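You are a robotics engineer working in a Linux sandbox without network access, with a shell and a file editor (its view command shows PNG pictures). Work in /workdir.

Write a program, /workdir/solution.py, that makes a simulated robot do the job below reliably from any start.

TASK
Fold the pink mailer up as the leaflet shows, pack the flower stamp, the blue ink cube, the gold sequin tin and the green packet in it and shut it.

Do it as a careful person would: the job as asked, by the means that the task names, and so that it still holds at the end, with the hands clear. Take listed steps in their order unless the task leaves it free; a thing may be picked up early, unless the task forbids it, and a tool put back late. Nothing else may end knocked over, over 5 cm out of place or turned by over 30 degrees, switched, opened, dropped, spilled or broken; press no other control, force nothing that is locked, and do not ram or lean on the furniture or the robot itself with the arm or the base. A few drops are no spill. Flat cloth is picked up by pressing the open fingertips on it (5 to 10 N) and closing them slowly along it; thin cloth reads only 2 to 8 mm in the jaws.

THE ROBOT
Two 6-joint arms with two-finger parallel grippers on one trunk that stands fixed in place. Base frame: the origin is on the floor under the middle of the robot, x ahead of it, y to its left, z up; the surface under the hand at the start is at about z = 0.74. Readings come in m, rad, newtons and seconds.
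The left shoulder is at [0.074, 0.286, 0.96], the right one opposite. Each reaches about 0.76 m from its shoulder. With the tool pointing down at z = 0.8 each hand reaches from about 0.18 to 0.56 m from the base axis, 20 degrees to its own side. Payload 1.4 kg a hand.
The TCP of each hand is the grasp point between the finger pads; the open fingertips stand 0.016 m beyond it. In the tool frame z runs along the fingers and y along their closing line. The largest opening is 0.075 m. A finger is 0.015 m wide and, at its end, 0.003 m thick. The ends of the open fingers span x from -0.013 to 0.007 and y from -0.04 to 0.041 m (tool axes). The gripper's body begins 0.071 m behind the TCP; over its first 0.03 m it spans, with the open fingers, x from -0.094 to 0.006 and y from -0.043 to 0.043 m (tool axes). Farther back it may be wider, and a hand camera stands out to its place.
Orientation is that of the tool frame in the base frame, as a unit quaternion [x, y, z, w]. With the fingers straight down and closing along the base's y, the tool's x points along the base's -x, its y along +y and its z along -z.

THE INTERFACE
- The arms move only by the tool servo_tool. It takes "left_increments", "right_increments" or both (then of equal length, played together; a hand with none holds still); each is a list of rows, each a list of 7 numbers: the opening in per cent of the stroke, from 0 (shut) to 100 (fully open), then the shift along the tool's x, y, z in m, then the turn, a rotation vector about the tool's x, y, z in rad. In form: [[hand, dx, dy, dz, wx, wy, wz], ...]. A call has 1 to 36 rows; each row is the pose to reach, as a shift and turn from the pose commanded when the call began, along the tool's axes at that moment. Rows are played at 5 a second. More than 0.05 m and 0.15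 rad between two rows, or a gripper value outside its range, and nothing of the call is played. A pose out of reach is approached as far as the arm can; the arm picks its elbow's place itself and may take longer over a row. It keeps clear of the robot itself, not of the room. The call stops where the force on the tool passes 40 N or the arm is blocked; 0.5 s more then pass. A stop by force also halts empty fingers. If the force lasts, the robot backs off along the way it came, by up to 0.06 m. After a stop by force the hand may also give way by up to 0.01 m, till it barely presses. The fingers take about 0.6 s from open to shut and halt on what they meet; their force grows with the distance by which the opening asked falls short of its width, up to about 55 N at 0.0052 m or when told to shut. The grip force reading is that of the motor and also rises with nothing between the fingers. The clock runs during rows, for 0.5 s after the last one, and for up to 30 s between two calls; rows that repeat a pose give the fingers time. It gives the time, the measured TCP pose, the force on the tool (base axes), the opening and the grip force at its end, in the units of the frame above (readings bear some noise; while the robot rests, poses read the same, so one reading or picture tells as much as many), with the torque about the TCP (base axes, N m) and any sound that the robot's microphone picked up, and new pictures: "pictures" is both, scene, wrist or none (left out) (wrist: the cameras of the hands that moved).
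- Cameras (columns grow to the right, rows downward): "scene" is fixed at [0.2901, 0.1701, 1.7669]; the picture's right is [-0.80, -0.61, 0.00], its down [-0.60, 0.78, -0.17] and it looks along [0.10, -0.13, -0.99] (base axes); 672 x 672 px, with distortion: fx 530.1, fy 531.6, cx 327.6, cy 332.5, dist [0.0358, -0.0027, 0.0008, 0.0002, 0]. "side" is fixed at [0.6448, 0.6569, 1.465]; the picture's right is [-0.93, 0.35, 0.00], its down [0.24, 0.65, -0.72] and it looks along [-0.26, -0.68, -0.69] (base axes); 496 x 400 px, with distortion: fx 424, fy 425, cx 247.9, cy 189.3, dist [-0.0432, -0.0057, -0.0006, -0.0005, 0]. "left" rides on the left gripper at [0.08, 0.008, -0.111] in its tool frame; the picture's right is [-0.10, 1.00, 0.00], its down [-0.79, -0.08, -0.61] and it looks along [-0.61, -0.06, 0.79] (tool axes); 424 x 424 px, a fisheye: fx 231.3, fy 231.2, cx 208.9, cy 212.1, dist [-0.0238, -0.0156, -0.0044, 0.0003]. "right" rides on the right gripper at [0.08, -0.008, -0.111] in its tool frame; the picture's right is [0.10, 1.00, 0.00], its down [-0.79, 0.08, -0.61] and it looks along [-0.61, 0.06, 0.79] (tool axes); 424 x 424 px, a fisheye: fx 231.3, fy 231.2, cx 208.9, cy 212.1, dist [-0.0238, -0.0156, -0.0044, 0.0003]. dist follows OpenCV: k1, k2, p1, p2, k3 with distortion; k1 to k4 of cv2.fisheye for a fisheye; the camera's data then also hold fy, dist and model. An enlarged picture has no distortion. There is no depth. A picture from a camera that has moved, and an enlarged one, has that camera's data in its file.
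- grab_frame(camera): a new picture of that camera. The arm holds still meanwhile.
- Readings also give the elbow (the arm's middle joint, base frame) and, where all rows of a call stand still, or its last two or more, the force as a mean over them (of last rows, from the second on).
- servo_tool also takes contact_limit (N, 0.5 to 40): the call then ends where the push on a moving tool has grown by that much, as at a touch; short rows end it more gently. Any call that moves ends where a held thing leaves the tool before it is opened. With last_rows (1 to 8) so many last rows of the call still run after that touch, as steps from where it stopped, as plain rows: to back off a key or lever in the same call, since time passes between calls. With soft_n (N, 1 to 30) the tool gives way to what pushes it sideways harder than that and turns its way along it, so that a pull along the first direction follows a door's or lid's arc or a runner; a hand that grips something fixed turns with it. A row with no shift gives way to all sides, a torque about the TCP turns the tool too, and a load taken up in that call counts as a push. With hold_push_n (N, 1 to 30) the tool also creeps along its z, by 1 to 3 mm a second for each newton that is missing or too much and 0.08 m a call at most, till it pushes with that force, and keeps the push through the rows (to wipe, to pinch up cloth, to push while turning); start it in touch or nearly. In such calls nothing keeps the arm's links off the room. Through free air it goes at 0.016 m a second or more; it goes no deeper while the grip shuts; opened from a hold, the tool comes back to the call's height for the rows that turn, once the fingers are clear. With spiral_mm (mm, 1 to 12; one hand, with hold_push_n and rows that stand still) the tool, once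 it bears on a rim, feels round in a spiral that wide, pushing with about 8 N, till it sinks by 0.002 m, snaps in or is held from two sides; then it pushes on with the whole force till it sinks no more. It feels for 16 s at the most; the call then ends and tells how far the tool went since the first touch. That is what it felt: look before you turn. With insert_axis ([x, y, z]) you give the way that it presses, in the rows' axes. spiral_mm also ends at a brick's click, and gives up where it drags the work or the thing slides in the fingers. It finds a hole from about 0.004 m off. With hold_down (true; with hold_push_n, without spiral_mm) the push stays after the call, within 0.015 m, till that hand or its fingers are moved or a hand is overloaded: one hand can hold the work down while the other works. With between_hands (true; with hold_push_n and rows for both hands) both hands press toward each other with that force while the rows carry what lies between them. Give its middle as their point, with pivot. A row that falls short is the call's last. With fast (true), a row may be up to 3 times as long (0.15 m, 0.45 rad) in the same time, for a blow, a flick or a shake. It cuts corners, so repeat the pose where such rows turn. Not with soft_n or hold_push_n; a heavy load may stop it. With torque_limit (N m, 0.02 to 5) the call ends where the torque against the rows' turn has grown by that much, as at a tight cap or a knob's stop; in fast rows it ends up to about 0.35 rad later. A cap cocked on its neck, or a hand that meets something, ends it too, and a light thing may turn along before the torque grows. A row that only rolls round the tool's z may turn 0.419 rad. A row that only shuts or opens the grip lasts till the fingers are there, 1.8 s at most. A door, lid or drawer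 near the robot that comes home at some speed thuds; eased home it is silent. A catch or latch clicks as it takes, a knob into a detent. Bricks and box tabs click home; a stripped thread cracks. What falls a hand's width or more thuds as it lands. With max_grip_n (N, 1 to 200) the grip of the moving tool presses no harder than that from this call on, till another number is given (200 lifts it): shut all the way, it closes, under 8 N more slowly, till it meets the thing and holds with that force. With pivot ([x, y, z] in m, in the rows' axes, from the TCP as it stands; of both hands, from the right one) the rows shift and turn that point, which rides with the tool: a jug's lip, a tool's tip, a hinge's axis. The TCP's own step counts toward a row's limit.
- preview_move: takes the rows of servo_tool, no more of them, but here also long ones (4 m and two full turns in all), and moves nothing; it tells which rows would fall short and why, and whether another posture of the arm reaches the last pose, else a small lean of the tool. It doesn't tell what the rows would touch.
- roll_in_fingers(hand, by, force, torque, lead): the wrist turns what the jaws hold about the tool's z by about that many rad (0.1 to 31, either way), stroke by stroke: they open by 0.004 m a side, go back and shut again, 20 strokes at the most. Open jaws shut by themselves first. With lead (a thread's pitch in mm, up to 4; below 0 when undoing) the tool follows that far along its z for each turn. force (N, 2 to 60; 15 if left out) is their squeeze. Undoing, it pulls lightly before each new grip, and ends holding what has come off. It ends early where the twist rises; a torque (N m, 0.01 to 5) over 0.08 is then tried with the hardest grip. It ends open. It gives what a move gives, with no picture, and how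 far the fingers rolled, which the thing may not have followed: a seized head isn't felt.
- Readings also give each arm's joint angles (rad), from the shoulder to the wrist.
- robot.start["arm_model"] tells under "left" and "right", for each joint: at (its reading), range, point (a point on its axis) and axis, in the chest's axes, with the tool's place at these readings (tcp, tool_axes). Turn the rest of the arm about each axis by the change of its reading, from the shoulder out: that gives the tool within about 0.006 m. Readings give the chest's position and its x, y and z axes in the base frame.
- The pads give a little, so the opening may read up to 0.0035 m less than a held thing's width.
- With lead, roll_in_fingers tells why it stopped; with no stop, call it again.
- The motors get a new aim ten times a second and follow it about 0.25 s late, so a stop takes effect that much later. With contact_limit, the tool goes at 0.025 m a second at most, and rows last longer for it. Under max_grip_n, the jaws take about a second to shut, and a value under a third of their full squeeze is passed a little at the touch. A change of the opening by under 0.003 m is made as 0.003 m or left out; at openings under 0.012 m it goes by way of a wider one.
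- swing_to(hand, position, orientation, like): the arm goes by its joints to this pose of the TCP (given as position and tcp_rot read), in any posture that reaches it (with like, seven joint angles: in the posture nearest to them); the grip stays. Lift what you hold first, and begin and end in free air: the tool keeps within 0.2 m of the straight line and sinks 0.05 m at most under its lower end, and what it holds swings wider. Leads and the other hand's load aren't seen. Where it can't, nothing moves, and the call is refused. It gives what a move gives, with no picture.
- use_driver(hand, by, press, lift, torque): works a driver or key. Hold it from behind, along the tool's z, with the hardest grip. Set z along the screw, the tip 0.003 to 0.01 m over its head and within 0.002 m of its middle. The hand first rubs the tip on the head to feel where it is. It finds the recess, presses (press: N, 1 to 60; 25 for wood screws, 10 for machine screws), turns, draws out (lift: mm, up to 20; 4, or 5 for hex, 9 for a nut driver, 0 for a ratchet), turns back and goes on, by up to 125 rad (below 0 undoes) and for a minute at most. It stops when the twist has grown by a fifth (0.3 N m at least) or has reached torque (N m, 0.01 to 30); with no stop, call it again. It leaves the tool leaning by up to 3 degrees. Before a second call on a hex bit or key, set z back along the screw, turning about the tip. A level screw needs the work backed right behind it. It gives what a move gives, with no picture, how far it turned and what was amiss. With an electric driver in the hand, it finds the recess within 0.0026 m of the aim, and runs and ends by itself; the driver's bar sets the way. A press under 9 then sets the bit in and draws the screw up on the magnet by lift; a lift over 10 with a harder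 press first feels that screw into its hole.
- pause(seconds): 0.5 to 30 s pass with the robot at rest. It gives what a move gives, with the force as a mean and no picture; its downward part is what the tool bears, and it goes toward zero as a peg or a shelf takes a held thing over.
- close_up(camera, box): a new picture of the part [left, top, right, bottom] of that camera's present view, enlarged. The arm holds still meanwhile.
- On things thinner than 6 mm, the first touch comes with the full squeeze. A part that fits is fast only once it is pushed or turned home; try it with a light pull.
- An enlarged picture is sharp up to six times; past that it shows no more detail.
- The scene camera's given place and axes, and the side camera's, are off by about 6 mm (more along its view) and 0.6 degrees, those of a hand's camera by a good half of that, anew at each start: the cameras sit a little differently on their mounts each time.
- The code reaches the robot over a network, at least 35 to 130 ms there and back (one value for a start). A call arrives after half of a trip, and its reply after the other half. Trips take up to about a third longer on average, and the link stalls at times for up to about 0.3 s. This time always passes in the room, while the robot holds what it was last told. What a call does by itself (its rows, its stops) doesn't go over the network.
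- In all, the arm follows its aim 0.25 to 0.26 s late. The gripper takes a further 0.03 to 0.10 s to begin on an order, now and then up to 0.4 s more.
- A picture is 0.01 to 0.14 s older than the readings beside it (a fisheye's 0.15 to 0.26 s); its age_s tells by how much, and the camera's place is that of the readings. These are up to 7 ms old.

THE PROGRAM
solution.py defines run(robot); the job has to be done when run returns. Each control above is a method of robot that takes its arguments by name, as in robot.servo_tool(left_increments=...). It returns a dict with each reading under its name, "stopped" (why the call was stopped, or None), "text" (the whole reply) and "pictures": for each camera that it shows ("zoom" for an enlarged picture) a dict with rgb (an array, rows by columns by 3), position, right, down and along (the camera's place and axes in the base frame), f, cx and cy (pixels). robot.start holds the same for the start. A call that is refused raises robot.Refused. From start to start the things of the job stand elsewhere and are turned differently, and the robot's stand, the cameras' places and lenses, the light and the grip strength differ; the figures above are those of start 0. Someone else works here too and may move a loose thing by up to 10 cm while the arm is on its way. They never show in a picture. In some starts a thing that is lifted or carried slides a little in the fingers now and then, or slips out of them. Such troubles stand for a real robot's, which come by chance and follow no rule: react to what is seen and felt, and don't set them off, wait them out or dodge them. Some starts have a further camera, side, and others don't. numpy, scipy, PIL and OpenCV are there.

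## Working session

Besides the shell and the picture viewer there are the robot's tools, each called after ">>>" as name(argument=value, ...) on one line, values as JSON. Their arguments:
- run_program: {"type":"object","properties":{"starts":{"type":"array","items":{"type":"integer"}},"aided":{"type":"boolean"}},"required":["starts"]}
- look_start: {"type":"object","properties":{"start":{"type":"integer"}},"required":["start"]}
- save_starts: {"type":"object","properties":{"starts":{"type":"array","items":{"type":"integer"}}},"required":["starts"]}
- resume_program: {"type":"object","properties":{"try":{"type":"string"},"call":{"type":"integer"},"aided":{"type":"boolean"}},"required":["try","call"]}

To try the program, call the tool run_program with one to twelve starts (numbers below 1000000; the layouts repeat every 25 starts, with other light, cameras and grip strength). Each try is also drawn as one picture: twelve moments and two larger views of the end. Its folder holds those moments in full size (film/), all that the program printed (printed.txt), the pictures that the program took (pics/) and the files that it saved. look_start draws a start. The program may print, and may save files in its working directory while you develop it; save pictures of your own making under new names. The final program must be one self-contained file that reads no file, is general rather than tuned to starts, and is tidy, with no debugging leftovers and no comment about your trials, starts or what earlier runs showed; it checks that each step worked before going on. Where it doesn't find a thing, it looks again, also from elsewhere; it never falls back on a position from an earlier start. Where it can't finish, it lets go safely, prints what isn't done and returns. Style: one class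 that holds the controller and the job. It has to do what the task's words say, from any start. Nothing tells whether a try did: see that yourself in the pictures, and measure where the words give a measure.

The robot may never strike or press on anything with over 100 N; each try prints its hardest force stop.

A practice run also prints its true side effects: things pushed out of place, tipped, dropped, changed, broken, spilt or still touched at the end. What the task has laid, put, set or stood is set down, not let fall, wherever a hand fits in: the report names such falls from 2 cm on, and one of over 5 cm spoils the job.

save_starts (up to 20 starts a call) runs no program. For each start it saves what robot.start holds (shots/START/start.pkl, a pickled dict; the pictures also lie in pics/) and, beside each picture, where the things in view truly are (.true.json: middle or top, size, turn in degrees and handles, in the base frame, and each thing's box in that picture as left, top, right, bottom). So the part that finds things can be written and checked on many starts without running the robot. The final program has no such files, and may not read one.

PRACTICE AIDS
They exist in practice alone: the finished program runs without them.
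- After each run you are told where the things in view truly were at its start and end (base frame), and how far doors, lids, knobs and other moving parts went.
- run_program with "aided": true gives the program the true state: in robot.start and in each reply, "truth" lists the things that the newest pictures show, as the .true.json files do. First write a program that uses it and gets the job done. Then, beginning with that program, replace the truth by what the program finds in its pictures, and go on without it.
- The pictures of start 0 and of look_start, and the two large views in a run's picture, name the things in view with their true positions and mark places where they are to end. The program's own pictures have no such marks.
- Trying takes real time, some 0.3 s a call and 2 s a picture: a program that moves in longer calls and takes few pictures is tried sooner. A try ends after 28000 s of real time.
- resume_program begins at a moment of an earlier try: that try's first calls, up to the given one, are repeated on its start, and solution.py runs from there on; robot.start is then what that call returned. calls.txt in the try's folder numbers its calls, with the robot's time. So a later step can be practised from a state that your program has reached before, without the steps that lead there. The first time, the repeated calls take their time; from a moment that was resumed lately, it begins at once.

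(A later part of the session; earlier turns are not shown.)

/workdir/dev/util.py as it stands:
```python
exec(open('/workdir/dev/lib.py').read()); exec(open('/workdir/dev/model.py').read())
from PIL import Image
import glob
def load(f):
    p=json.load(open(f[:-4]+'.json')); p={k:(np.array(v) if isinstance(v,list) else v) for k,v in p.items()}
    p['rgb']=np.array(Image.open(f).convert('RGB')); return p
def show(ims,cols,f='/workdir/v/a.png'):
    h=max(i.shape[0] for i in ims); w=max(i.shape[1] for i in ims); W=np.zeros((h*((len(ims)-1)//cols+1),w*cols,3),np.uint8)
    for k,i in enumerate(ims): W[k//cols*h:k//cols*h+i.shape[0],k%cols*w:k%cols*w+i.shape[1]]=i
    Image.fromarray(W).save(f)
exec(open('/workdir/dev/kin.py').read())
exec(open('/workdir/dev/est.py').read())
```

```bash
cd /workdir; cat dev/lib.py dev/model.py dev/kin.py dev/est.py
```

```text
import numpy as np, cv2, pickle, os, json, time
from scipy.spatial.transform import Rotation as Rot, Slerp
np.set_printoptions(precision=4, suppress=True, linewidth=170)
DOWN=np.diag([-1.,1.,-1.])
def Rx(a): return Rot.from_euler('x',a,degrees=True).as_matrix()
def Ry(a): return Rot.from_euler('y',a,degrees=True).as_matrix()
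def Rz(a): return Rot.from_euler('z',a,degrees=True).as_matrix()
def A(*a): return np.array(a,float)
def project(pic,P):
    P=np.asarray(P,float).reshape(-1,3)-pic['position']
    x,y,z=P@np.asarray(pic['right']),P@np.asarray(pic['down']),P@np.asarray(pic['along'])
    fy=pic.get('fy',pic['f']); d=pic.get('dist')
    if pic.get('model')=='fisheye':
        r=np.hypot(x,y)+1e-12; t=np.minimum(np.arctan2(r,z),1.35); t2=t*t
        s=t*(1+t2*(d[0]+t2*(d[1]+t2*(d[2]+t2*d[3]))))/r; x,y=x*s,y*s
    else:
        z=np.maximum(z,.005); x,y=x/z,y/z
        if d is not None:
            r2=x*x+y*y; k=1+r2*(d[0]+r2*(d[1]+r2*d[4]))
            x,y=x*k+2*d[2]*x*y+d[3]*(r2+2*x*x), y*k+d[2]*(r2+2*y*y)+2*d[3]*x*y
    return np.c_[pic['f']*x+pic['cx'],fy*y+pic['cy']]
class Dev:
    def __init__(s,robot,state=None):
        s.robot=robot; s.r=dict(robot.start); s.n=0; s.pics=dict(robot.start.get('pictures',{})); s.truth={}
        s.cmd={h:s.pose(h) for h in('left','right')}; s.grip={'left':100.,'right':100.}; s.mem={}
        s.note(robot.start)
        if state:
            with open(f'/workdir/runs/{state[0]}/states.pkl','rb') as f:
                while True:
                    try: t=pickle.load(f)
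                    except EOFError: break
                    if t['n']==state[1]: st=t
            s.st=st
            s.cmd,s.grip,s.n,s.mem=st['cmd'],st['grip'],st['n'],st['mem']
            s.r={**st['r'],**s.r}; s.pics={**st['pics'],**s.pics}; s.truth={**st['truth'],**s.truth}
    def note(s,r):
        s.r.update({k:v for k,v in r.items() if k not in('pictures','truth')})
        for k,p in r.get('pictures',{}).items(): s.pics[k]=p
        for t in r.get('truth',[]) or []: s.truth[t['name']]=dict(t,n=s.n)
    def call(s,name,**kw):
        r=getattr(s.robot,name)(**kw); s.n+=1; s.note(r); s.last=r
        return r
    def save(s):
        with open('states.pkl','ab') as f: pickle.dump(dict(cmd=s.cmd,grip=s.grip,n=s.n,mem=s.mem,r=s.r,truth=s.truth,x=s.e.x,P=s.e.P,pics={k:{a:b for a,b in p.items() if a!='rgb'} for k,p in s.pics.items()}),f)
    def pose(s,h): return np.array(s.r[h+'_position'],float),Rot.from_quat(s.r[h+'_tcp_rot']).as_matrix()
    def F(s,h): return np.array(s.r[h+'_contact_force'])
    def dense(s,h,way,step,turn):
        p,R=s.cmd[h]; g=s.grip[h]; out=[]
        for w in way:
            p1=p if w[0] is None else np.asarray(w[0],float); R1=R if len(w)<2 or w[1] is None else w[1]; g1=g if len(w)<3 or w[2] is None else w[2]
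            rv=Rot.from_matrix(R.T@R1).as_rotvec()
            n=max(1,int(np.ceil(max(np.linalg.norm(p1-p)/step,np.linalg.norm(rv)/turn)-1e-6)))
            for i in range(1,n+1): out.append((p+(p1-p)*i/n,R@Rot.from_rotvec(rv*i/n).as_matrix(),g+(g1-g)*i/n))
            p,R,g=p1,R1,g1
        return out
    def move(s,left=None,right=None,step=.03,turn=.12,pictures=None,quiet=False,**kw):
        import re
        ways={h:s.dense(h,w,step,turn) for h,w in(('left',left),('right',right)) if w}
        n=max(len(w) for w in ways.values())
        for w in ways.values(): w+= [w[-1]]*(n-len(w))
        for i in range(0,n,36):
            args={}
            for h,w in ways.items():
                p0,R0=s.cmd[h]
                args[h+'_increments']=[[float(np.clip(g,0,100)),*map(float,R0.T@(p-p0)),*map(float,Rot.from_matrix(R0.T@R).as_rotvec())] for p,R,g in w[i:i+36]]
            if pictures and i+36>=n: args['pictures']=pictures
            r=s.call('servo_tool',**args,**kw)
            if r['stopped']:
                print('STOPPED',r['stopped'][:90])
                k=i+int(re.search(r'row (\d+)',r['stopped']).group(1))-1
                rest={h:ways[h][k:] if h in ways else [(*s.cmd[h],s.grip[h])] for h in s.cmd}
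                for h in s.cmd: s.cmd[h]=s.pose(h); s.grip[h]=rest[h][0][2]
                if 'left the tool' in r['stopped']: return s.move(**rest,step=step,turn=turn,pictures=pictures,quiet=quiet,**kw)
                break
            for h,w in ways.items():
                p,R,g=w[i:i+36][-1]; s.cmd[h]=(p,R); s.grip[h]=g
        if not quiet:
            for h in ways: s.show(h)
        return r
    def show(s,h):
        p,R=s.pose(h); pc,Rc=s.cmd[h]
        print(f'#{s.n} t={s.r["t"]} {h} p={p} err={np.round((p-pc)*1000,1)} rot={np.round(np.degrees(Rot.from_matrix(R@Rc.T).as_rotvec()),1)} F={s.F(h)} gap={s.r[h+"_finger_gap"]} gf={s.r[h+"_grasp_force"]} q={np.round(np.delete(s.r[h+"_joint angles"],2),2)}')
    def zoom(s,cam,P,half):
        pic=s.pics[cam]; uv=project(pic,P)[0]
        d=np.linalg.norm(np.asarray(P)-pic['position']); k=half*pic['f']/d
        W,H={'scene':(672,672),'side':(496,400)}.get(cam,(424,424))
        u=np.clip(uv[0],k,W-k); v=np.clip(uv[1],k*H/W,H-k*H/W)
        r=s.call('close_up',camera=cam,box=[int(u-k),int(v-k*H/W),int(u+k),int(v+k*H/W)])
        return r['pictures']['zoom']
    def angles(s,only=None):
        t={n:s.truth.get('pink mailer '+k) for n,k in TRUE.items()}; m=s.truth['pink mailer']
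        print('   ang:',' '.join(f"{n}={v['now']:.1f}{'' if v['n']==s.n else '*'}" for n,v in t.items() if v and (n in only.split() if only else abs(v['now'])>.4)),'|',m['centre'],m['yaw']+90,m['tilt'])
    def tang(s): return {n:s.truth['pink mailer '+k]['now'] for n,k in TRUE.items() if 'pink mailer '+k in s.truth}
    def box(s):
        m=s.truth['pink mailer']; return A(*m['centre'][:2],.74),Rz(m['yaw']+90)
def _mir(pts): return [(x,-y) for x,y in pts][::-1]
def _panels():
    ear=[(64.3,94.8),(122,94.8),(120,127),(106,152),(68,152),(64.3,148)]
    notch=[(-124.3+11*np.cos(a),11*np.sin(a)) for a in np.radians([90,60,30,0,-30,-60,-90])]
    corner=[(277.5+22*np.sin(a),60.2+22*np.cos(a)) for a in np.radians([90,67.5,45,22.5,0])]
    P={'base':(None,None,None,[(-61.5,-98.2),(61.5,-98.2),(61.5,98.2),(-61.5,98.2)]),
       'front':('base',(-61.5,0),(0,1),[(-61.5,-94.8),(-61.5,94.8),(-124.3,94.8)]+notch+[(-124.3,-94.8)]),
       'back':('base',(61.5,0),(0,-1),[(61.5,94.8),(61.5,-94.8),(124.7,-94.8),(124.7,94.8)]),
       'lid':('back',(124.7,0),(0,-1),[(124.7,87.4),(124.7,-87.4),(243.8,-87.4),(243.8,87.4)]),
       'tuck':('lid',(243.8,0),(0,-1),[(243.8,82.2),(243.8,-82.2)]+_mir(corner)+corner)}
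    side={'fear':('front',94.8,[(-122,94.8),(-64.3,94.8),(-64.3,148),(-68,152),(-106,152),(-120,127)]),
          'bear':('back',94.8,ear),
          'outer':('base',98.2,[(-61.5,98.2),(61.5,98.2),(62.8,105),(62.8,161.3),(-62.8,161.3),(-62.8,105)]),
          'top':('outer',161.3,[(-58.7,161.3),(58.7,161.3),(58.4,168.1),(-58.4,168.1)]),
          'inner':('top',168.1,[(-58.4,168.1),(58.4,168.1),(55.8,228.5),(44.5,228.5),(42.5,231.5),(22.5,231.5),(20.5,228.5),(-20.5,228.5),(-22.5,231.5),(-42.5,231.5),(-44.5,228.5),(-55.8,228.5)]),
          'wing':('lid',87.4,[(127,87.4),(236,87.4),(217.5,140.5),(177,140.5),(163,132.5),(151,124),(139,112.5),(132,104),(128,96)])}
    for s,t in((1,'L'),(-1,'R')):
        for n,(par,y,pts) in side.items():
            if s<0: pts=[(x,-y_) for x,y_ in [pts[1],pts[0]]+pts[:1:-1]]
            P[n+t]=(par+t if par in side else par,(0,s*y),(s,0),pts)
    return {n:(par,h and A(*h,1.5)/1000,ax and A(*ax,0),np.c_[np.array(pts,float),np.full(len(pts),1.5)]/1000) for n,(par,h,ax,pts) in P.items()}
PANELS=_panels()
SLOTS=[np.array([(x-12.5,y-2.2,1.5),(x-12.5,y+2.2,1.5),(x+12.5,y+2.2,1.5),(x+12.5,y-2.2,1.5)])/1000 for x in(-32.5,32.5) for y in(-91.4,91.4)]
TRUE={'front':'front wall','back':'back wall','lid':'lid','tuck':'tuck flap'}
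for t,w in(('L','left'),('R','right')):
    TRUE.update({'fear'+t:w+' front ear','bear'+t:w+' back ear','outer'+t:w+' outer wall','top'+t:w+' wall top','inner'+t:w+' inner wall','wing'+t:w+' lid wing'})
def frames(ang):
    T={}
    for n,(par,h,ax,pts) in PANELS.items():
        if par is None: T[n]=(np.eye(3),np.zeros(3)); continue
        R=cv2.Rodrigues(ax*np.radians(ang.get(n,0.)))[0]; Rp,tp=T[par]
        T[n]=(Rp@R,Rp@(h-R@h)+tp)
    return T
def chroma(rgb):
    f=cv2.GaussianBlur(rgb.astype(np.float32),(0,0),.7)
    return (f[...,0]+f[...,2]-2*f[...,1])/(f.sum(2)+40)
def flat_edges(step=.004):
    pts,nor=[],[]
    loops=[p[3] for p in PANELS.values()]+SLOTS
    for poly in loops:
        for a,b in zip(poly,np.roll(poly,-1,0)):
            L=np.linalg.norm(b-a); k=int(L/step)
            for t in (np.arange(k)+.5)/max(k,1):
                pts.append(a+(b-a)*t); nor.append(np.cross((b-a)/L,A(0,0,1)))
    pts,nor=np.array(pts),np.array(nor)
    def inside(q): 
        f=lambda poly: cv2.pointPolygonTest((poly[:,:2]*1000).astype(np.float32),(float(q[0]*1000),float(q[1]*1000)),False)>=0
        return any(f(p[3]) for p in PANELS.values()) and not any(f(s) for s in SLOTS)
    keep=np.array([not inside(p+n*.0012) and not inside(p+n*.0036) for p,n in zip(pts,nor)])
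    return pts[keep],nor[keep]
FE,FN=flat_edges()
def moved(pic,x):
    R=Rot.from_rotvec(x[3:6]).as_matrix()
    return dict(pic,position=pic['position']+x[:3],right=R@pic['right'],down=R@pic['down'],along=R@pic['along'])
def fit_cam(pic,c,B,verbose=False):
    """camera pose correction from the flat blank at c,B"""
    ch=chroma(pic['rgb']); H,W=ch.shape; x=np.zeros(6)
    lum=cv2.GaussianBlur(pic['rgb'].astype(np.float32).sum(2),(0,0),.7)
    P=FE@B.T+c; N=FN@B.T
    for it,rad in enumerate([30,30,20,20,12,12,6,6,3,3,3]):
        cam=moved(pic,x); view=P-cam['position']
        Q=P+np.sign((view*N).sum(1))[:,None]*A(0,0,.0015)
        uv=project(cam,Q); t=project(cam,Q+np.cross(A(0,0,1),N)*.001)-uv; n=np.c_[t[:,1],-t[:,0]]; n/=np.linalg.norm(n,axis=1)[:,None]
        n*=np.sign(((project(cam,Q+N*.001)-uv)*n).sum(1))[:,None]
        s=np.arange(-rad-2,rad+2.01,.5); g=(uv[:,None]+s[None,:,None]*n[:,None]).astype(np.float32)
        v=cv2.remap(ch,g[...,0],g[...,1],cv2.INTER_LINEAR,borderValue=np.nan); l=cv2.remap(lum,g[...,0],g[...,1],cv2.INTER_LINEAR)
        d=np.nan_to_num(v[:,:-4]-v[:,4:]); s2=s[2:-2]; d[(l[:,4:]<.4*l[:,:-4])]=0
        j=np.clip((d*np.exp(-.5*(s2/rad/1.5)**2)).argmax(1),1,len(s2)-2); i=np.arange(len(j)); a,b,e=d[i,j-1],d[i,j],d[i,j+1]
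        off=s2[j]+.5*np.clip(.5*(a-e)/np.minimum(a-2*b+e,-1e-9),-1,1); ok=(b>.05)&(view@cam['along']>.02)
        J=np.stack([((project(moved(pic,x+dx),Q)-uv)*n).sum(1)/1e-4 for dx in np.eye(6)*1e-4],1)
        dx=np.zeros(6); pr=np.diag(1/A(.02,.02,.02,.08,.08,.08)**2)
        for _ in range(5):
            sg=max(.4,rad/4); w=ok/(1+((off-J@dx)/sg)**2)/sg**2
            dx=np.linalg.solve(J.T@(J*w[:,None])+pr,J.T@(w*off)-pr@x)
        x+=dx
    res=(off-J@dx)[ok]
    return x,ok.sum(),np.median(abs(res))
def draw(pic,c,B,ang={},k=2):
    im=cv2.resize(pic['rgb'],None,fx=k,fy=k,interpolation=cv2.INTER_CUBIC); T=frames(ang)
    for n,poly in [(n,p[3]) for n,p in PANELS.items()]+[('base',s) for s in SLOTS]:
        R,t=T[n]; q=np.concatenate([np.linspace(a,b,8) for a,b in zip(poly,np.roll(poly,-1,0))])
        uv=(project(pic,(q@R.T+t)@B.T+c)+.5)*k-.5
        cv2.polylines(im,[np.round(np.clip(uv,-5e3,5e3)*16).astype(np.int32)],True,(0,0,255),1,cv2.LINE_AA,4)
    return im
def rod(v): return cv2.Rodrigues(np.asarray(v,float))[0]
def rvec(R): return Rot.from_matrix(R).as_rotvec()
class Kin:
    def __init__(s,m,chest):
        k=[0,1,3,4,5,6]
        s.at=np.array(m['at'])[k]; s.lim=np.array(m['range'])[k]; s.pt=np.array(m['point'])[k]+chest; s.ax=np.array(m['axis'])[k]
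        s.ax/=np.linalg.norm(s.ax,axis=1)[:,None]
        s.tcp=np.array(m['tcp'])+chest; s.R=Rot.from_matrix(np.array(m['tool_axes']).T).as_matrix()
    def fk(s,q,full=False):
        R=np.eye(3); t=np.zeros(3); P=[]; X=[]
        for p,a,d in zip(s.pt,s.ax,q-s.at):
            P.append(R@p+t); X.append(R@a); r=rod(a*d); t=t+R@(p-r@p); R=R@r
        if full: return R@s.tcp+t,R@s.R,np.array(P),np.array(X)
        return R@s.tcp+t,R@s.R
    def ik(s,p,R,q,margin=.03,shift=0,off=np.zeros(3)):
        """p is the place of the point off; the turn gives way first"""
        q=np.array(q,float); lo,hi=s.lim[:,0]+margin,s.lim[:,1]-margin; lo[2]=.36; lo=lo+shift; hi=hi+shift
        for w in(.2,.015):
            for _ in range(25):
                p0,R0,P,X=s.fk(q,True); p0=p0+R0@off; e=np.r_[p-p0,w*cv2.Rodrigues(R@R0.T)[0].ravel()]
                if np.linalg.norm(e)<1e-4: return q,0.,0.
                J=np.c_[np.cross(X,p0-P),w*X].T; free=np.ones(6,bool)
                for k in range(3):
                    Jf=J*free; dq=np.linalg.solve(Jf.T@Jf+w*w*2.5e-4*np.eye(6),Jf.T@e); stuck=((q<=lo)&(dq<0))|((q>=hi)&(dq>0))
                    if not (stuck&free).any(): break
                    free&=~stuck
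                q=np.clip(q+dq*min(1,.3/(abs(dq).max()+1e-12)),lo,hi)
                if abs(dq).max()<1e-3: break
        return q,np.linalg.norm(e[:3]),np.degrees(np.linalg.norm(e[3:])/w)
def qof(r,h): return np.delete(np.array(r[h+'_joint angles'],float),2)
TABLE=.74; STIFF=A(180,280,110,11.5,14,9)
NAMES=[n for n in PANELS if n!='base']
ARM={'left':0,'right':21}; SCENE=42; BOX=48; ANG={n:54+i for i,n in enumerate(NAMES)}; NX=54+len(NAMES)
CHAIN={}
for _n,_p in PANELS.items(): CHAIN[_n]=[] if _p[0] is None else CHAIN[_p[0]]+[_n]
def _outline(poly,step=.004):
    P,N=[],[]
    for a,b in zip(poly,np.roll(poly,-1,0)):
        L=np.linalg.norm(b-a); k=max(1,int(round(L/step)))
        for t in (np.arange(k)+.5)/k: P.append(a+(b-a)*t); N.append(np.cross((b-a)/L,A(0,0,1)))
    return np.array(P),np.array(N)
RIM=[(n,*_outline(p[3])) for n,p in PANELS.items()]+[('base',*_outline(s)) for s in SLOTS]
def sample(img,g): return cv2.remap(img,g[...,0].astype(np.float32),g[...,1].astype(np.float32),cv2.INTER_LINEAR,borderValue=np.nan)
class Est:
    def __init__(s,start):
        s.kin={h:Kin(start['arm_model'][h],np.array(start['chest position'])) for h in ARM}
        d=np.radians(1); sd=np.r_[A(8,8,4)/1000,A(.3,.6,1)*d,A(1,1,2.5,2.5,2.5)*d,A(1,1.5,5,8)/1000,[.004]*3,[.3*d]*3]
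        s.x=np.zeros(NX)
        for o in ARM.values(): s.x[o+11:o+15]=A(.5,1.8,8,12)/1000
        s.P=np.diag(np.r_[sd,sd,A(6,6,9)/1000,[.6*d]*3,.1,.1,1e-4,1e-4,1e-4,.3,[1e-3]*len(NAMES)]**2); s.x[BOX+2]=TABLE
    def load(s,h,q):
        p,R,P,X=s.kin[h].fk(q,True)
        ms=np.array([(P[1]+P[2])/2,(P[2]+P[3])/2,(P[3]+P[4])/2,P[4],p+R@A(-.044,0,-.09)]); m=A(1.5,1,.45,.4,.7)
        out=[]
        for j in range(1,5):
            v=m[j-1:]@(ms[j-1:]-P[j]); out.append(-9.81*(v[1]*X[j][0]-v[0]*X[j][1]))
        return np.array(out)
    def dq(s,h,q,x=None,g=None):
        a=(s.x if x is None else x)[ARM[h]:]; d=np.r_[0,a[6:11]]; d[1:5]+=a[11:15]*(s.load(h,q) if g is None else g); return d
    def hand(s,h,q,x=None,g=None):
        a=(s.x if x is None else x)[ARM[h]:]; K=s.kin[h]; p,R=K.fk(q+s.dq(h,q,x,g)); Z=rod(a[3:6])
        return Z@(p-K.pt[0])+K.pt[0]+a[:3],Z@R
    def command(s,h,p,R,q,off=np.zeros(3)):
        a=s.x[ARM[h]:]; K=s.kin[h]; Z=rod(a[3:6]); d=s.dq(h,q)
        qt,e,f=K.ik(Z.T@(p-K.pt[0]-a[:3])+K.pt[0],Z.T@R,q+d,shift=d,off=off)
        return qt-s.dq(h,qt-d),e,f
    def camera(s,pic,x=None):
        x=s.x if x is None else x; C=np.c_[pic['right'],pic['down'],pic['along']]
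        if pic['cam'] not in ARM:
            return pic['position']+x[SCENE:SCENE+3],rod(x[SCENE+3:SCENE+6])@C
        h=pic['cam']; p0,R0=pic['read']; p,R=s.hand(h,pic['q'],x,pic['g']); a=x[ARM[h]:]
        return p+R@(R0.T@(pic['position']-p0)+a[15:18]),R@rod(a[18:21])@R0.T@C
    def placed(s,pic,x=None,extra=np.zeros(6)):
        p,C=s.camera(pic,x); C=rod(extra[3:])@C
        return dict(pic,position=p+extra[:3],right=C[:,0],down=C[:,1],along=C[:,2])
    def tag(s,pic,cam,r):
        pic=dict(pic,cam=cam)
        if cam in ARM: q=qof(r,cam); pic.update(q=q,read=s.kin[cam].fk(q),g=s.load(cam,q),pose=(np.array(r[cam+'_position']),Rot.from_quat(r[cam+'_tcp_rot']).as_matrix()),gap=r[cam+'_finger_gap'])
        return pic
    def fingers(s,pic,radii=(30,30,20,12,8,5,4,4)):
        h=pic['cam']; o=ARM[h]+15; p0,R0=pic['pose']; C0=R0.T@np.c_[pic['right'],pic['down'],pic['along']]; t0=R0.T@(pic['position']-p0)
        L=[((6,0,16),(-4.9,0,16),4),((-4.9,0,16),(-16,0,4),8),((-16,0,4),(-26.6,0,-13),12),((6,2.9,16),(6,0,16),3),((6,7.66,-10.9),(6,2.9,16),12),((6,15.6,-30),(6,7.66,-10.9),12)]
        P=np.concatenate([A(*a)+np.outer(np.linspace(.15,.85,n),A(*b)-A(*a)) for a,b,n in L])/1000+A(0,pic['gap']/2,0); T=np.concatenate([np.tile(A(*b)-A(*a),(n,1)) for a,b,n in L])*1e-5
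        sg=np.repeat([1,-1],len(P)); P=np.r_[P,P*A(1,-1,1)]; T=np.r_[T,T*A(1,-1,1)]
        lum=cv2.GaussianBlur(pic['rgb'].astype(np.float32).sum(2),(0,0),1.0); x=s.x.copy(); Lam=np.linalg.inv(s.P)
        def see(m,Q): C=rod(m[3:])@C0; return project(dict(pic,position=t0+m[:3],right=C[:,0],down=C[:,1],along=C[:,2]),Q)
        for rad in radii:
            m=x[o:o+6]; uv=see(m,P); t=see(m,P+T)-uv; n=np.c_[t[:,1],-t[:,0]]*-sg[:,None]; n/=np.linalg.norm(n,axis=1)[:,None]
            u=np.arange(-rad-2,rad+2.01,.25); l=sample(lum,uv[:,None]+u[None,:,None]*n[:,None]); d=np.nan_to_num(l[:,8:]-l[:,:-8]); off=u[4:-4][d.argmax(1)]; ok=d.max(1)>25
            J=np.zeros((len(P),NX)); J[:,o:o+6]=np.stack([((see(m+e,P)-uv)*n).sum(1)/1e-5 for e in np.eye(6)*1e-5],1); dx=np.zeros(NX); sd=max(.7,rad/4)
            for _ in range(5):
                w=.5*ok/(1+((off-J@dx)/sd)**2)/sd**2; H=J.T@(J*w[:,None])+Lam; dx=np.linalg.solve(H,J.T@(w*off)-Lam@(x-s.x))
            x+=dx
        s.x=x; s.P=np.linalg.inv(H)
        return int((ok&(abs(off)<1)).sum()),len(P),np.round(x[o:o+6]*1000,1)
    def box(s,x=None):
        b=(s.x if x is None else x)[BOX:]; return b[:3].copy(),rod(A(b[3],b[4],0))@rod(A(0,0,b[5]))
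    def angles(s,x=None): return {n:np.degrees((s.x if x is None else x)[i]) for n,i in ANG.items()}
    def world(s,x=None):
        c,B=s.box(x); return {n:(B@R,B@t+c) for n,(R,t) in frames(s.angles(x)).items()}
    def reset(s,i,mean,sd):
        s.P[i,:]=0; s.P[:,i]=0; s.P[i,i]=sd**2
        if mean is not None: s.x[i]=mean
    def bent(s,sd=5,**ang):
        for n,a in ang.items(): s.reset(ANG[n],None if a is None else np.radians(a),np.radians(sd))
    def shifted(s,m=.01,deg=4):
        for i,v in((0,m),(1,m),(5,np.radians(deg))): s.P[BOX+i,BOX+i]+=v*v
    def edges(s,cam,T):
        H,W=cam['rgb'].shape[:2]; mask=np.zeros((H,W),np.uint8); parts=[]
        order=[0]+list(range(len(PANELS),len(RIM)))+list(range(1,len(PANELS)))
        for k in order:
            n,P,N=RIM[k]; R,t=T[n]; P=P@R.T+t; N=N@R.T; z=R[:,2]*.0015
            a,b=project(cam,P+z),project(cam,P-z); px=lambda u:np.round(np.clip(u,-3e3,3e3)*8).astype(np.int32)
            if k<len(PANELS):
                for u in(a,b): cv2.fillPoly(mask,[px(u)],255,cv2.LINE_8,3)
                cv2.fillPoly(mask,[px((a+b)/2)],255,cv2.LINE_8,3)
            else: cv2.fillPoly(mask,[px((a+b)/2)],0,cv2.LINE_8,3)
            m=(a+b)/2; t=project(cam,P+np.cross(R[:,2],N)*.001)-m; nn=np.c_[t[:,1],-t[:,0]]; nn/=np.linalg.norm(nn,axis=1)[:,None]+1e-9
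            nn*=np.where(((project(cam,P+N*.001)-m)*nn).sum(1)<0,-1,1)[:,None]
            up=((a-b)*nn).sum(1)>0
            parts.append((np.where(up[:,None],P+z,P-z),np.where(up[:,None],a,b),nn,np.full(len(P),list(PANELS).index(n))))
        Q,uv,nn,who=map(np.concatenate,zip(*parts))
        v=Q-cam['position']; front=v@cam['along']>.45*np.linalg.norm(v,axis=1)
        m=sample(mask.astype(np.float32),uv[:,None]+A(1.8,2.8)[None,:,None]*nn[:,None])
        ok=front&(m.max(1)<128)
        return Q[ok],uv[ok],nn[ok],who[ok]
    def observe(s,pics,radii=(20,14,10,6,4,3,3)):
        n=NX+6*len(pics); x0=np.r_[s.x,np.zeros(n-NX)]; x=x0.copy(); Lam=np.zeros((n,n)); Lam[:NX,:NX]=np.linalg.inv(s.P)
        maps=[]
        for k,pic in enumerate(pics):
            sd=np.repeat(A(.0006,.002) if pic['cam'] in ARM else A(.0002,.0003),3); i=np.arange(6)+NX+6*k; Lam[i,i]=1/sd**2
            maps.append((chroma(pic['rgb']),cv2.GaussianBlur(pic['rgb'].astype(np.float32).sum(2),(0,0),.7)))
        for rad in radii:
            T=s.world(x); c,B=s.box(x); Js,offs,info=[],[],[]
            for k,pic in enumerate(pics):
                e=NX+6*k; cam=s.placed(pic,x,x[e:e+6]); Q,uv,nn,who=s.edges(cam,T)
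                if len(Q)<3: info.append((0,0)); continue
                u=np.arange(-rad-2,rad+2.01,.5); g=uv[:,None]+u[None,:,None]*nn[:,None]; v,l=sample(maps[k][0],g),sample(maps[k][1],g)
                d=np.nan_to_num(v[:,:-4]-v[:,4:]); u=u[2:-2]; d[l[:,4:]<.4*l[:,:-4]]=0
                j=np.clip((d*np.exp(-.5*(u/rad/1.5)**2)).argmax(1),1,len(u)-2); i=np.arange(len(j)); a,b,f=d[i,j-1],d[i,j],d[i,j+1]
                off=u[j]+.5*np.clip(.5*(a-f)/np.minimum(a-2*b+f,-1e-9),-1,1); ok=b>.05; info.append((len(Q),int((ok&(abs(off)<1.2)).sum())))
                Q,uv,nn,who,off=Q[ok],uv[ok],nn[ok],who[ok],off[ok]
                G=np.stack([((project(cam,Q+dx)-uv)*nn).sum(1)/1e-4 for dx in np.eye(3)*1e-4],1)
                J=np.zeros((len(Q),n)); Jc=-np.c_[G,np.cross(Q-cam['position'],G)]; J[:,e:e+6]=Jc
                p0,C0=s.camera(pic,x); o=ARM.get(pic['cam'],SCENE)
                for i in range(o,o+(21 if o!=SCENE else 6)):
                    y=x.copy(); y[i]+=1e-5; p1,C1=s.camera(pic,y); D=C1@np.linalg.inv(C0)
                    J[:,i]=Jc@np.r_[p1-p0,D[2,1],D[0,2],D[1,0]]/1e-5
                J[:,BOX:BOX+6]=np.c_[G,np.cross(Q-c,G)]
                for nm,i in ANG.items():
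                    m=np.isin(who,[a for a,b in enumerate(PANELS) if nm in CHAIN[b]]); R,t=T[nm]
                    J[m,i]=np.cross(Q[m]-(R@PANELS[nm][1]+t),G[m])@(R@PANELS[nm][2])
                Js.append(J); offs.append(off)
            if not Js: return info
            J,off=np.concatenate(Js),np.concatenate(offs); dx=np.zeros(n); sg=max(.6,rad/4)
            for _ in range(5):
                w=.3/(1+((off-J@dx)/sg)**2)/sg**2; Hs=J.T@(J*w[:,None])+Lam
                dx=np.linalg.solve(Hs,J.T@(w*off)-Lam@(x-x0))
            x+=dx
        s.x=x[:NX]; s.P=np.linalg.inv(Hs)[:NX,:NX]; s.extra=x[NX:]
        return info
class Bot(Dev):
    def __init__(s,robot,state=None):
        Dev.__init__(s,robot,state)
        if not state: s.mem.update(start={k:robot.start[k] for k in('arm_model','chest position')},q={h:qof(s.r,h) for h in ARM})
        s.e=Est(s.mem['start']); s.q=s.mem['q']
        if state: s.e.x,s.e.P=s.st['x'],s.st['P']
        s.off=s.mem.setdefault('off',{h:A(0,0,.016) for h in ARM}); s.force=s.mem.setdefault('force',{h:np.zeros(3) for h in ARM})
    def pic(s,cam): return s.e.tag(s.pics[cam],cam,s.r)
    def tip(s,h):
        q=qof(s.r,h); p,R=s.e.hand(h,q); p0,R0=s.e.kin[h].fk(q); p1,R1=s.pose(h); D=R@R0.T; p,R=p+D@(p1-p0),D@R1
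        return p+R@s.off[h],R
    def aim(s,h):
        p,R=s.e.hand(h,s.q[h]); return p+R@s.off[h],R
    def path(s,h,way,step,turn):
        p,R=s.aim(h); g=s.grip[h]; F=s.force[h]; out=[]
        for w in way:
            w=tuple(w)+(None,)*(4-len(w)); p1,R1,g1,F1=[a if b is None else b for a,b in zip((p,R,g,F),w)]
            rv=rvec(R.T@R1); n=max(1,int(np.ceil(max(np.linalg.norm(p1-p)/step,np.linalg.norm(rv)/turn,np.linalg.norm(F1-F)/4)-1e-6)))
            for t in np.arange(1,n+1)/n: out.append((p+(p1-p)*t,R@rod(rv*t),g+(g1-g)*t,F+(F1-F)*t))
            p,R,g,F=p1,R1,g1,F1
        return out
    def go(s,left=None,right=None,step=.025,turn=.11,pictures=None,hold=0,**kw):
        """waypoints (tip, R, grip, force) in the true frame"""
        plan={}; s.save(); worst=0
        for h,way in(('left',left),('right',right)):
            if not way: continue
            q=s.q[h]; plan[h]=[]; K=s.e.kin[h]
            for p,R,g,F in s.path(h,way,step,turn):
                q,e,f=s.e.command(h,p,R,q,s.off[h]); worst=max(worst,f)
                if e>.003 or f>25: raise RuntimeError(f'{h} unreachable {p} {e} {f} {q}')
                p0,R0,P,X=K.fk(q,True); tau=np.cross(X,p0+R0@s.off[h]-P)@F
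                plan[h].append((*K.fk(q+tau/STIFF),g))
            plan[h]+=[plan[h][-1]]*hold; s.q[h]=q; s.force[h]=F
        if worst>1: print('   gave way',round(worst,1))
        r=s.move(**plan,step=.05,turn=.149,pictures=pictures,quiet=True,**kw)
        if 'out of reach' in r['text']: raise RuntimeError([l for l in r['text'].split('\n') if 'reach' in l])
        if r['stopped']:
            for h in ARM: s.cmd[h]=s.pose(h); s.q[h]=qof(s.r,h); s.force[h]=np.zeros(3)
        for h in plan: s.tell(h)
        for l in r['text'].split('\n'):
            if any(w in l for w in('sound','click','thud','heard')): print('   >>',l)
        return r
    def tell(s,h):
        c,B=s.e.box(); p,R=s.tip(h); a,Ra=s.aim(h)
        print(f'#{s.n} t={s.r["t"]} {h[0]} tip={np.round((p-c)@B*1000,1)} err={np.round((p-a)@B*1000,1)} rot={np.degrees(np.linalg.norm(rvec(R@Ra.T))):.1f} F={np.round(s.F(h)@B,1)} gap={s.r[h+"_finger_gap"]*1000:.1f}')
    def at(s,x,y,z): c,B=s.e.box(); return c+B@A(x,y,z)/1000
    def ori(s,M): return s.e.box()[1]@M@DOWN
    def calib(s):
        c,B=s.box(); s.e.x[BOX:BOX+2]=c[:2]; s.e.x[BOX+5]=np.arctan2(B[1,0],B[0,0]); s.e.reset(BOX,None,.0004); s.e.reset(BOX+1,None,.0004); s.e.reset(BOX+5,None,.005)
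        for k,(rx,ry,rz) in enumerate([(0,-10,0),(0,-35,60),(20,-20,-60),(-20,-30,0)]):
            w={}
            for h,sg in(('left',1),('right',-1)):
                p=s.at(30,sg*170,110); sh=s.e.kin[h].pt[0]; az=np.degrees(np.arctan2(*(p-sh)[1::-1]))
                w[h]=[(p,Rz(az)@Rx(-sg*(rx+10))@Ry(ry)@Rz(-sg*rz)@DOWN,100)]
            s.go(**w,pictures='wrist' if k else 'both',hold=1,step=.04,turn=.14)
            if k==0:
                for h in ARM: print(s.e.fingers(s.e.tag(s.call('close_up',camera=h,box=[120,140,300,320])['pictures']['zoom'],h,s.r)))
            print(s.e.observe([s.pic(h) for h in list(ARM)+([] if k else ['scene'])],(30,30,20,14,10,6,4,3,3)),np.round(s.e.extra*1000,1))
```

```bash
cd /workdir; sed -n 195,250p dev/prim.py; cat dev/geo.py dev/dry.py mk.sh; ls runs | tail -12; ls start0/pics
```

```text
    def lid(b,F=0):
        wing=np.interp(b,(10,90),(38,2)); T=Ry(-b)@Rx(wing-38)
        return W(d,A(61.5,0,3)+Ry(-b)@(A(0,87.4,0)+Rx(wing-38)@(G-A(61.5,87.4,1.5))),T@M@Ry(np.interp(b,(5,90),(0,P0+52))),None,Ry(-b)@UP*F)
    d.go(left=[lid(b,b/70) for b in range(10,91,10)],step=.02,pictures='wrist'); d.angles(O)
    d.go(left=[lid(b) for b in (80,70,60,50,42)],step=.02,pictures='wrist'); d.angles(O)
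    unhold(d,'right',60); d.go(right=[W(d,(-20,-150,90),Rz(60)@Ry(-30)),W(d,(0,-205,60),Rz(90)@Ry(-30))],pictures='both'); d.angles(O)
    fix(d); hold(d,'right',(0,-212),yaw=90,p0=30,N=27)
    d.go(left=[lid(b,b/70) for b in (50,60,70,80,90,100,110,120,130,134)],step=.02,pictures='both',hold=1); d.angles(O)
    d.go(left=[lid(b) for b in range(130,69,-10)],step=.02,pictures='wrist'); d.angles(O)
    d.go(left=[W(d,g=50)],hold=2,max_grip_n=200); p=laim(d,h)
    d.go(left=[W(d,p+A(0,55,40))],pictures='both'); d.angles(O)
def front(d,O):
    h='left'; M=Rx(-33)@Ry(-18)@Rz(-90); H=A(-61.5,48,1.5)
    unhold(d,'right',90)
    d.go(left=[W(d,(-60,150,140),M,40)],right=[W(d,(10,-100,110),Rz(90)@Ry(-42),10)],pictures='both')
    fix(d); see(d,('left','right','scene'))
    hold(d,'right',(14,-42),yaw=90,p0=42,N=27,g=10)
    padoff(d,h,M,-X,40); a0=d.tang()['front']; E,_=polar(H,-X,a0,62.8,1.5); T=E+A(3,0,-12)
    one(d,h,T-X*22+UP*30,T-X*16,M=M,g=40); one(d,h,T,step=.006)
    def w(a,F=1): return W(d,polar(H,-X,a,np.interp(a,(20,70),(56,54)),1.5)[0]+UP*3,F=Ry(a)@UP*F*np.interp(a,(20,60,135),(0,2,3.5)))
    d.go(left=[w(a) for a in np.linspace(a0-5,90,8)],step=.01,pictures='wrist'); d.angles(O)
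    d.go(left=[w(a) for a in np.linspace(90,138,7)[1:]],step=.01,pictures='wrist',hold=1); d.angles(O)
    d.call('pause',seconds=8)
    d.go(left=[w(a,0) for a in np.linspace(130,62,8)]+[W(d,polar(H,-X,60,80,14)[0]+UP*10)],step=.015,pictures='wrist',hold=1); d.angles(O)
    unhold(d,'right',90)
    d.go(left=[W(d,(-60,190,130))],right=[W(d,(0,-205,90))],pictures='both'); fix(d); d.angles(O)
def ears(d,O):
    see(d,('left','right','scene'))
    hold(d,'right',(0,-212),yaw=90,p0=30,N=27); h='left'
    d.go(left=[W(d,(20,200,130),Rz(-90)@Ry(-38))])
    ear(d,h,1,O,wait=6); ear(d,h,-1,O,wait=6)
    unhold(d,'right',90)
    d.go(left=[W(d,(-20,150,120)),W(d,(0,205,60),Rz(-90)@Ry(-30),100)],right=[W(d,(20,-210,110))],pictures='both'); d.angles(O)
    fix(d); see(d,('left','right','scene'))
    hold(d,'left',(0,212),yaw=-90,p0=30,N=27)
    h='right'
    ear(d,h,1,O,wait=6); ear(d,h,-1,O,a0=25,wait=6)
    M=Rx(20)@Ry(-10)@Rz(90); one(d,h,(-100,-50,95),(-100,-50,50),M=M,g=0); one(d,h,(-63,-50,55),F=(2,0,0),step=.012,pictures='wrist'); d.angles(O); one(d,h,(-90,-50,55),(-90,-70,110),F=(0,0,0),step=.012)
    unhold(d,'left',90); d.go(left=[W(d,(0,212,110))],right=[W(d,(-20,-150,130))],pictures='both'); d.angles(O)
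def ear(d,h,end,O,wait=5,r=42,u=28):
    d.off[h]=A(0,0,.016); wall=d.tang()['back' if end>0 else 'front']
    def w(a,out=0,up=0,F=0):
        th=wall-np.interp(a,(90,150),(0,12)); E=A(end*np.cos(np.radians(th)),0,np.sin(np.radians(th))); V=A(-end*E[2],0,end*E[0])
        c,s=np.cos(np.radians(a)),np.sin(np.radians(a)); n=Y*s-V*c
        p=A(end*61.5,94.8+out,1.5+up)+E*u+r*(Y*c+V*s)+n*6
        M=Rx(-np.interp(a,(45,90,130),(42,25,8)))@Ry(-np.interp(a,(30,90),(15,40))) if end>0 else Rx(-12)@Ry(-15)
        return W(d,mp(h,p),mir(h,M),0,mp(h,-n*F))
    a0=-30 if end>0 else -50
    d.go(**{h:[w(a0,70 if end>0 else 20,75),w(a0,45 if end>0 else 10,10),w(a0)]})
    d.go(**{h:[w(a,F=1) for a in np.linspace(a0,90,9)[1:]]},step=.015,pictures='wrist'); d.angles(O)
    d.go(**{h:[w(a,F=1.3) for a in np.linspace(90,148,6)[1:]]},step=.015,pictures='wrist',hold=1); d.angles(O)
    d.call('pause',seconds=wait)
    d.go(**{h:[w(a) for a in np.linspace(148,70,6)[1:]]+[w(70,15,10),w(70,25,75)]},pictures='both'); d.angles(O)
def ears(d,O):
    see(d,('left','right','scene'))
    hold(d,'right',(0,-212),yaw=90,p0=30,N=27); h='left'
exec(open('/workdir/dev/util.py').read())
X,Y,UP=np.eye(3)
def cloud(gap=0):
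    P=[];L=[]
    for s in np.r_[np.arange(0,54,3.),np.arange(54,88,5.)]:
        x0=np.interp(s,(0,12,29,54,87),(-4.9,-16,-26.6,-92,-92)); t=np.interp(s,(0,27,46,87),(2.9,7.7,15.6,20))
        for x in np.linspace(x0,6,max(2,int((6-x0)/4))):
            for y in(0,t/2,t):
                for sg in(1,-1): P.append((x,sg*(gap/2+y),-s)); L.append(('tip' if s<30 else 'fin')+('+' if sg>0 else '-'))
    for s in np.arange(87,200,8.):
        for k in((1,.8,.6,.4,.2) if s==87 else (1,)):
            for a in np.linspace(0,6.28,50): P.append((-44+50*k*np.cos(a),43*k*np.sin(a),-s)); L.append('body')
    for x in np.arange(6,100,6.):
        for y in(-21,-10,0,10,21):
            for s in(112,127,142): P.append((x,y,-s)); L.append('cam')
    return np.array(P),np.array(L)
def pdist(P,n,T):
    R,t=T[n]; Q=(P-t*1000)@R; poly=PANELS[n][3][:,:2]*1000; a=poly; b=np.roll(poly,-1,0); d=b-a
    u=np.clip(((Q[:,None,:2]-a)*d).sum(2)/(d*d).sum(1),0,1); e=np.linalg.norm(Q[:,None,:2]-a-u[...,None]*d,axis=2).min(1)
    c=((a[:,1]>Q[:,1:2])!=(b[:,1]>Q[:,1:2]))&(Q[:,:1]<d[:,0]*(Q[:,1:2]-a[:,1])/(d[:,1]+1e-12)+a[:,0]); e[c.sum(1)%2==1]=0
    return np.hypot(e,Q[:,2]-1.5)-1.5
def clear(p,M,gap,ang,lim=15,skip=()):
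    P,L=cloud(gap); P=P@(M@DOWN).T+p; T=frames(ang); out=[]
    for n in PANELS:
        if n in skip: continue
        d=pdist(P,n,T); k=d.argmin()
        if d[k]<lim: out.append(f'{n}:{d[k]:.0f}({L[k]})')
    k=P[:,2].argmin()
    if P[k,2]<lim: out.append(f'table:{P[k,2]:.0f}({L[k]})')
    return ' '.join(out)
def view(items,ang,f='/workdir/v/a.png',views=((0,2),(1,2),(0,1)),k=1.5):
    T=frames(ang); ims=[]
    for i,j in views:
        im=np.full((520,520,3),255,np.uint8); o=A(260,420 if j==2 else 260)
        px=lambda Q:np.round(o+Q[:,[i,j]]*A(k,-k)).astype(np.int32)
        for p,M,gap in items:
            P,L=cloud(gap); P=P@(M@DOWN).T+p
            for q,l in zip(px(P),L): cv2.circle(im,tuple(map(int,q)),1,{'b':(150,150,150),'c':(0,150,0)}.get(l[0],(0,0,200) if l[-1]=='+' else (0,160,200)),-1)
        for n,pp in PANELS.items():
            R,t=T[n]; cv2.polylines(im,[px((pp[3]@R.T+t)*1000)],True,(220,0,100),1,cv2.LINE_AA)
        ims.append(im)
    show(ims,3,f)
"""dry run: IK only"""
import sys,io,os
os.chdir('/tmp')
src=open('/workdir/solution.py').read(); exec(src)
class Fake:
    start={}
    def __getattr__(s,n): return lambda **k: dict(stopped=None,text='',pictures={'zoom':None})
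def _move(s,left=None,right=None,**k):
    for h,w in(('left',left),('right',right)):
        if w:
            p,R,g=w[-1]; s.cmd[h]=(p,R); s.r[h+'_position']=p; s.r[h+'_tcp_rot']=Rot.from_matrix(R).as_quat(); s.r[h+'_joint angles']=np.insert(s.q[h],2,0)
    s.n+=1; s.last=dict(stopped=None,text=''); return s.last
_init=Dev.__init__
def init(s,robot,state=None):
    with open(f'/workdir/runs/{state[0]}/states.pkl','rb') as f: robot.start=pickle.load(f)['r']
    _init(s,robot,state)
Dev.__init__=init; Dev.move=_move; Dev.save=lambda s:None; Dev.angles=lambda *a,**k:None; Dev.zoom=lambda *a,**k:None
import collections
Dev.tang=lambda s:collections.defaultdict(lambda:60.)
fix=lambda d:None
see=lambda *a,**k:None
look=lambda *a,**k:None
Bot.tell=lambda s,h: print(s.n,h,np.round(laim(s,h)),np.round(s.q[h],2)) if len(sys.argv)>1 else None
run(Fake()); print('dry ok')
#!/bin/bash
cd /workdir; cat dev/lib.py dev/model.py dev/kin.py dev/est.py "$@" > /workdir/solution.py
057_start12
058_start12
059_start12
060_start12
061_start12
062_start12
063_start12
064_start12
065_start12
066_start12
067_start12
068_start12
000_left.json
000_left.png
000_right.json
000_right.png
000_scene.json
000_scene.png
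000_side.json
000_side.png
```

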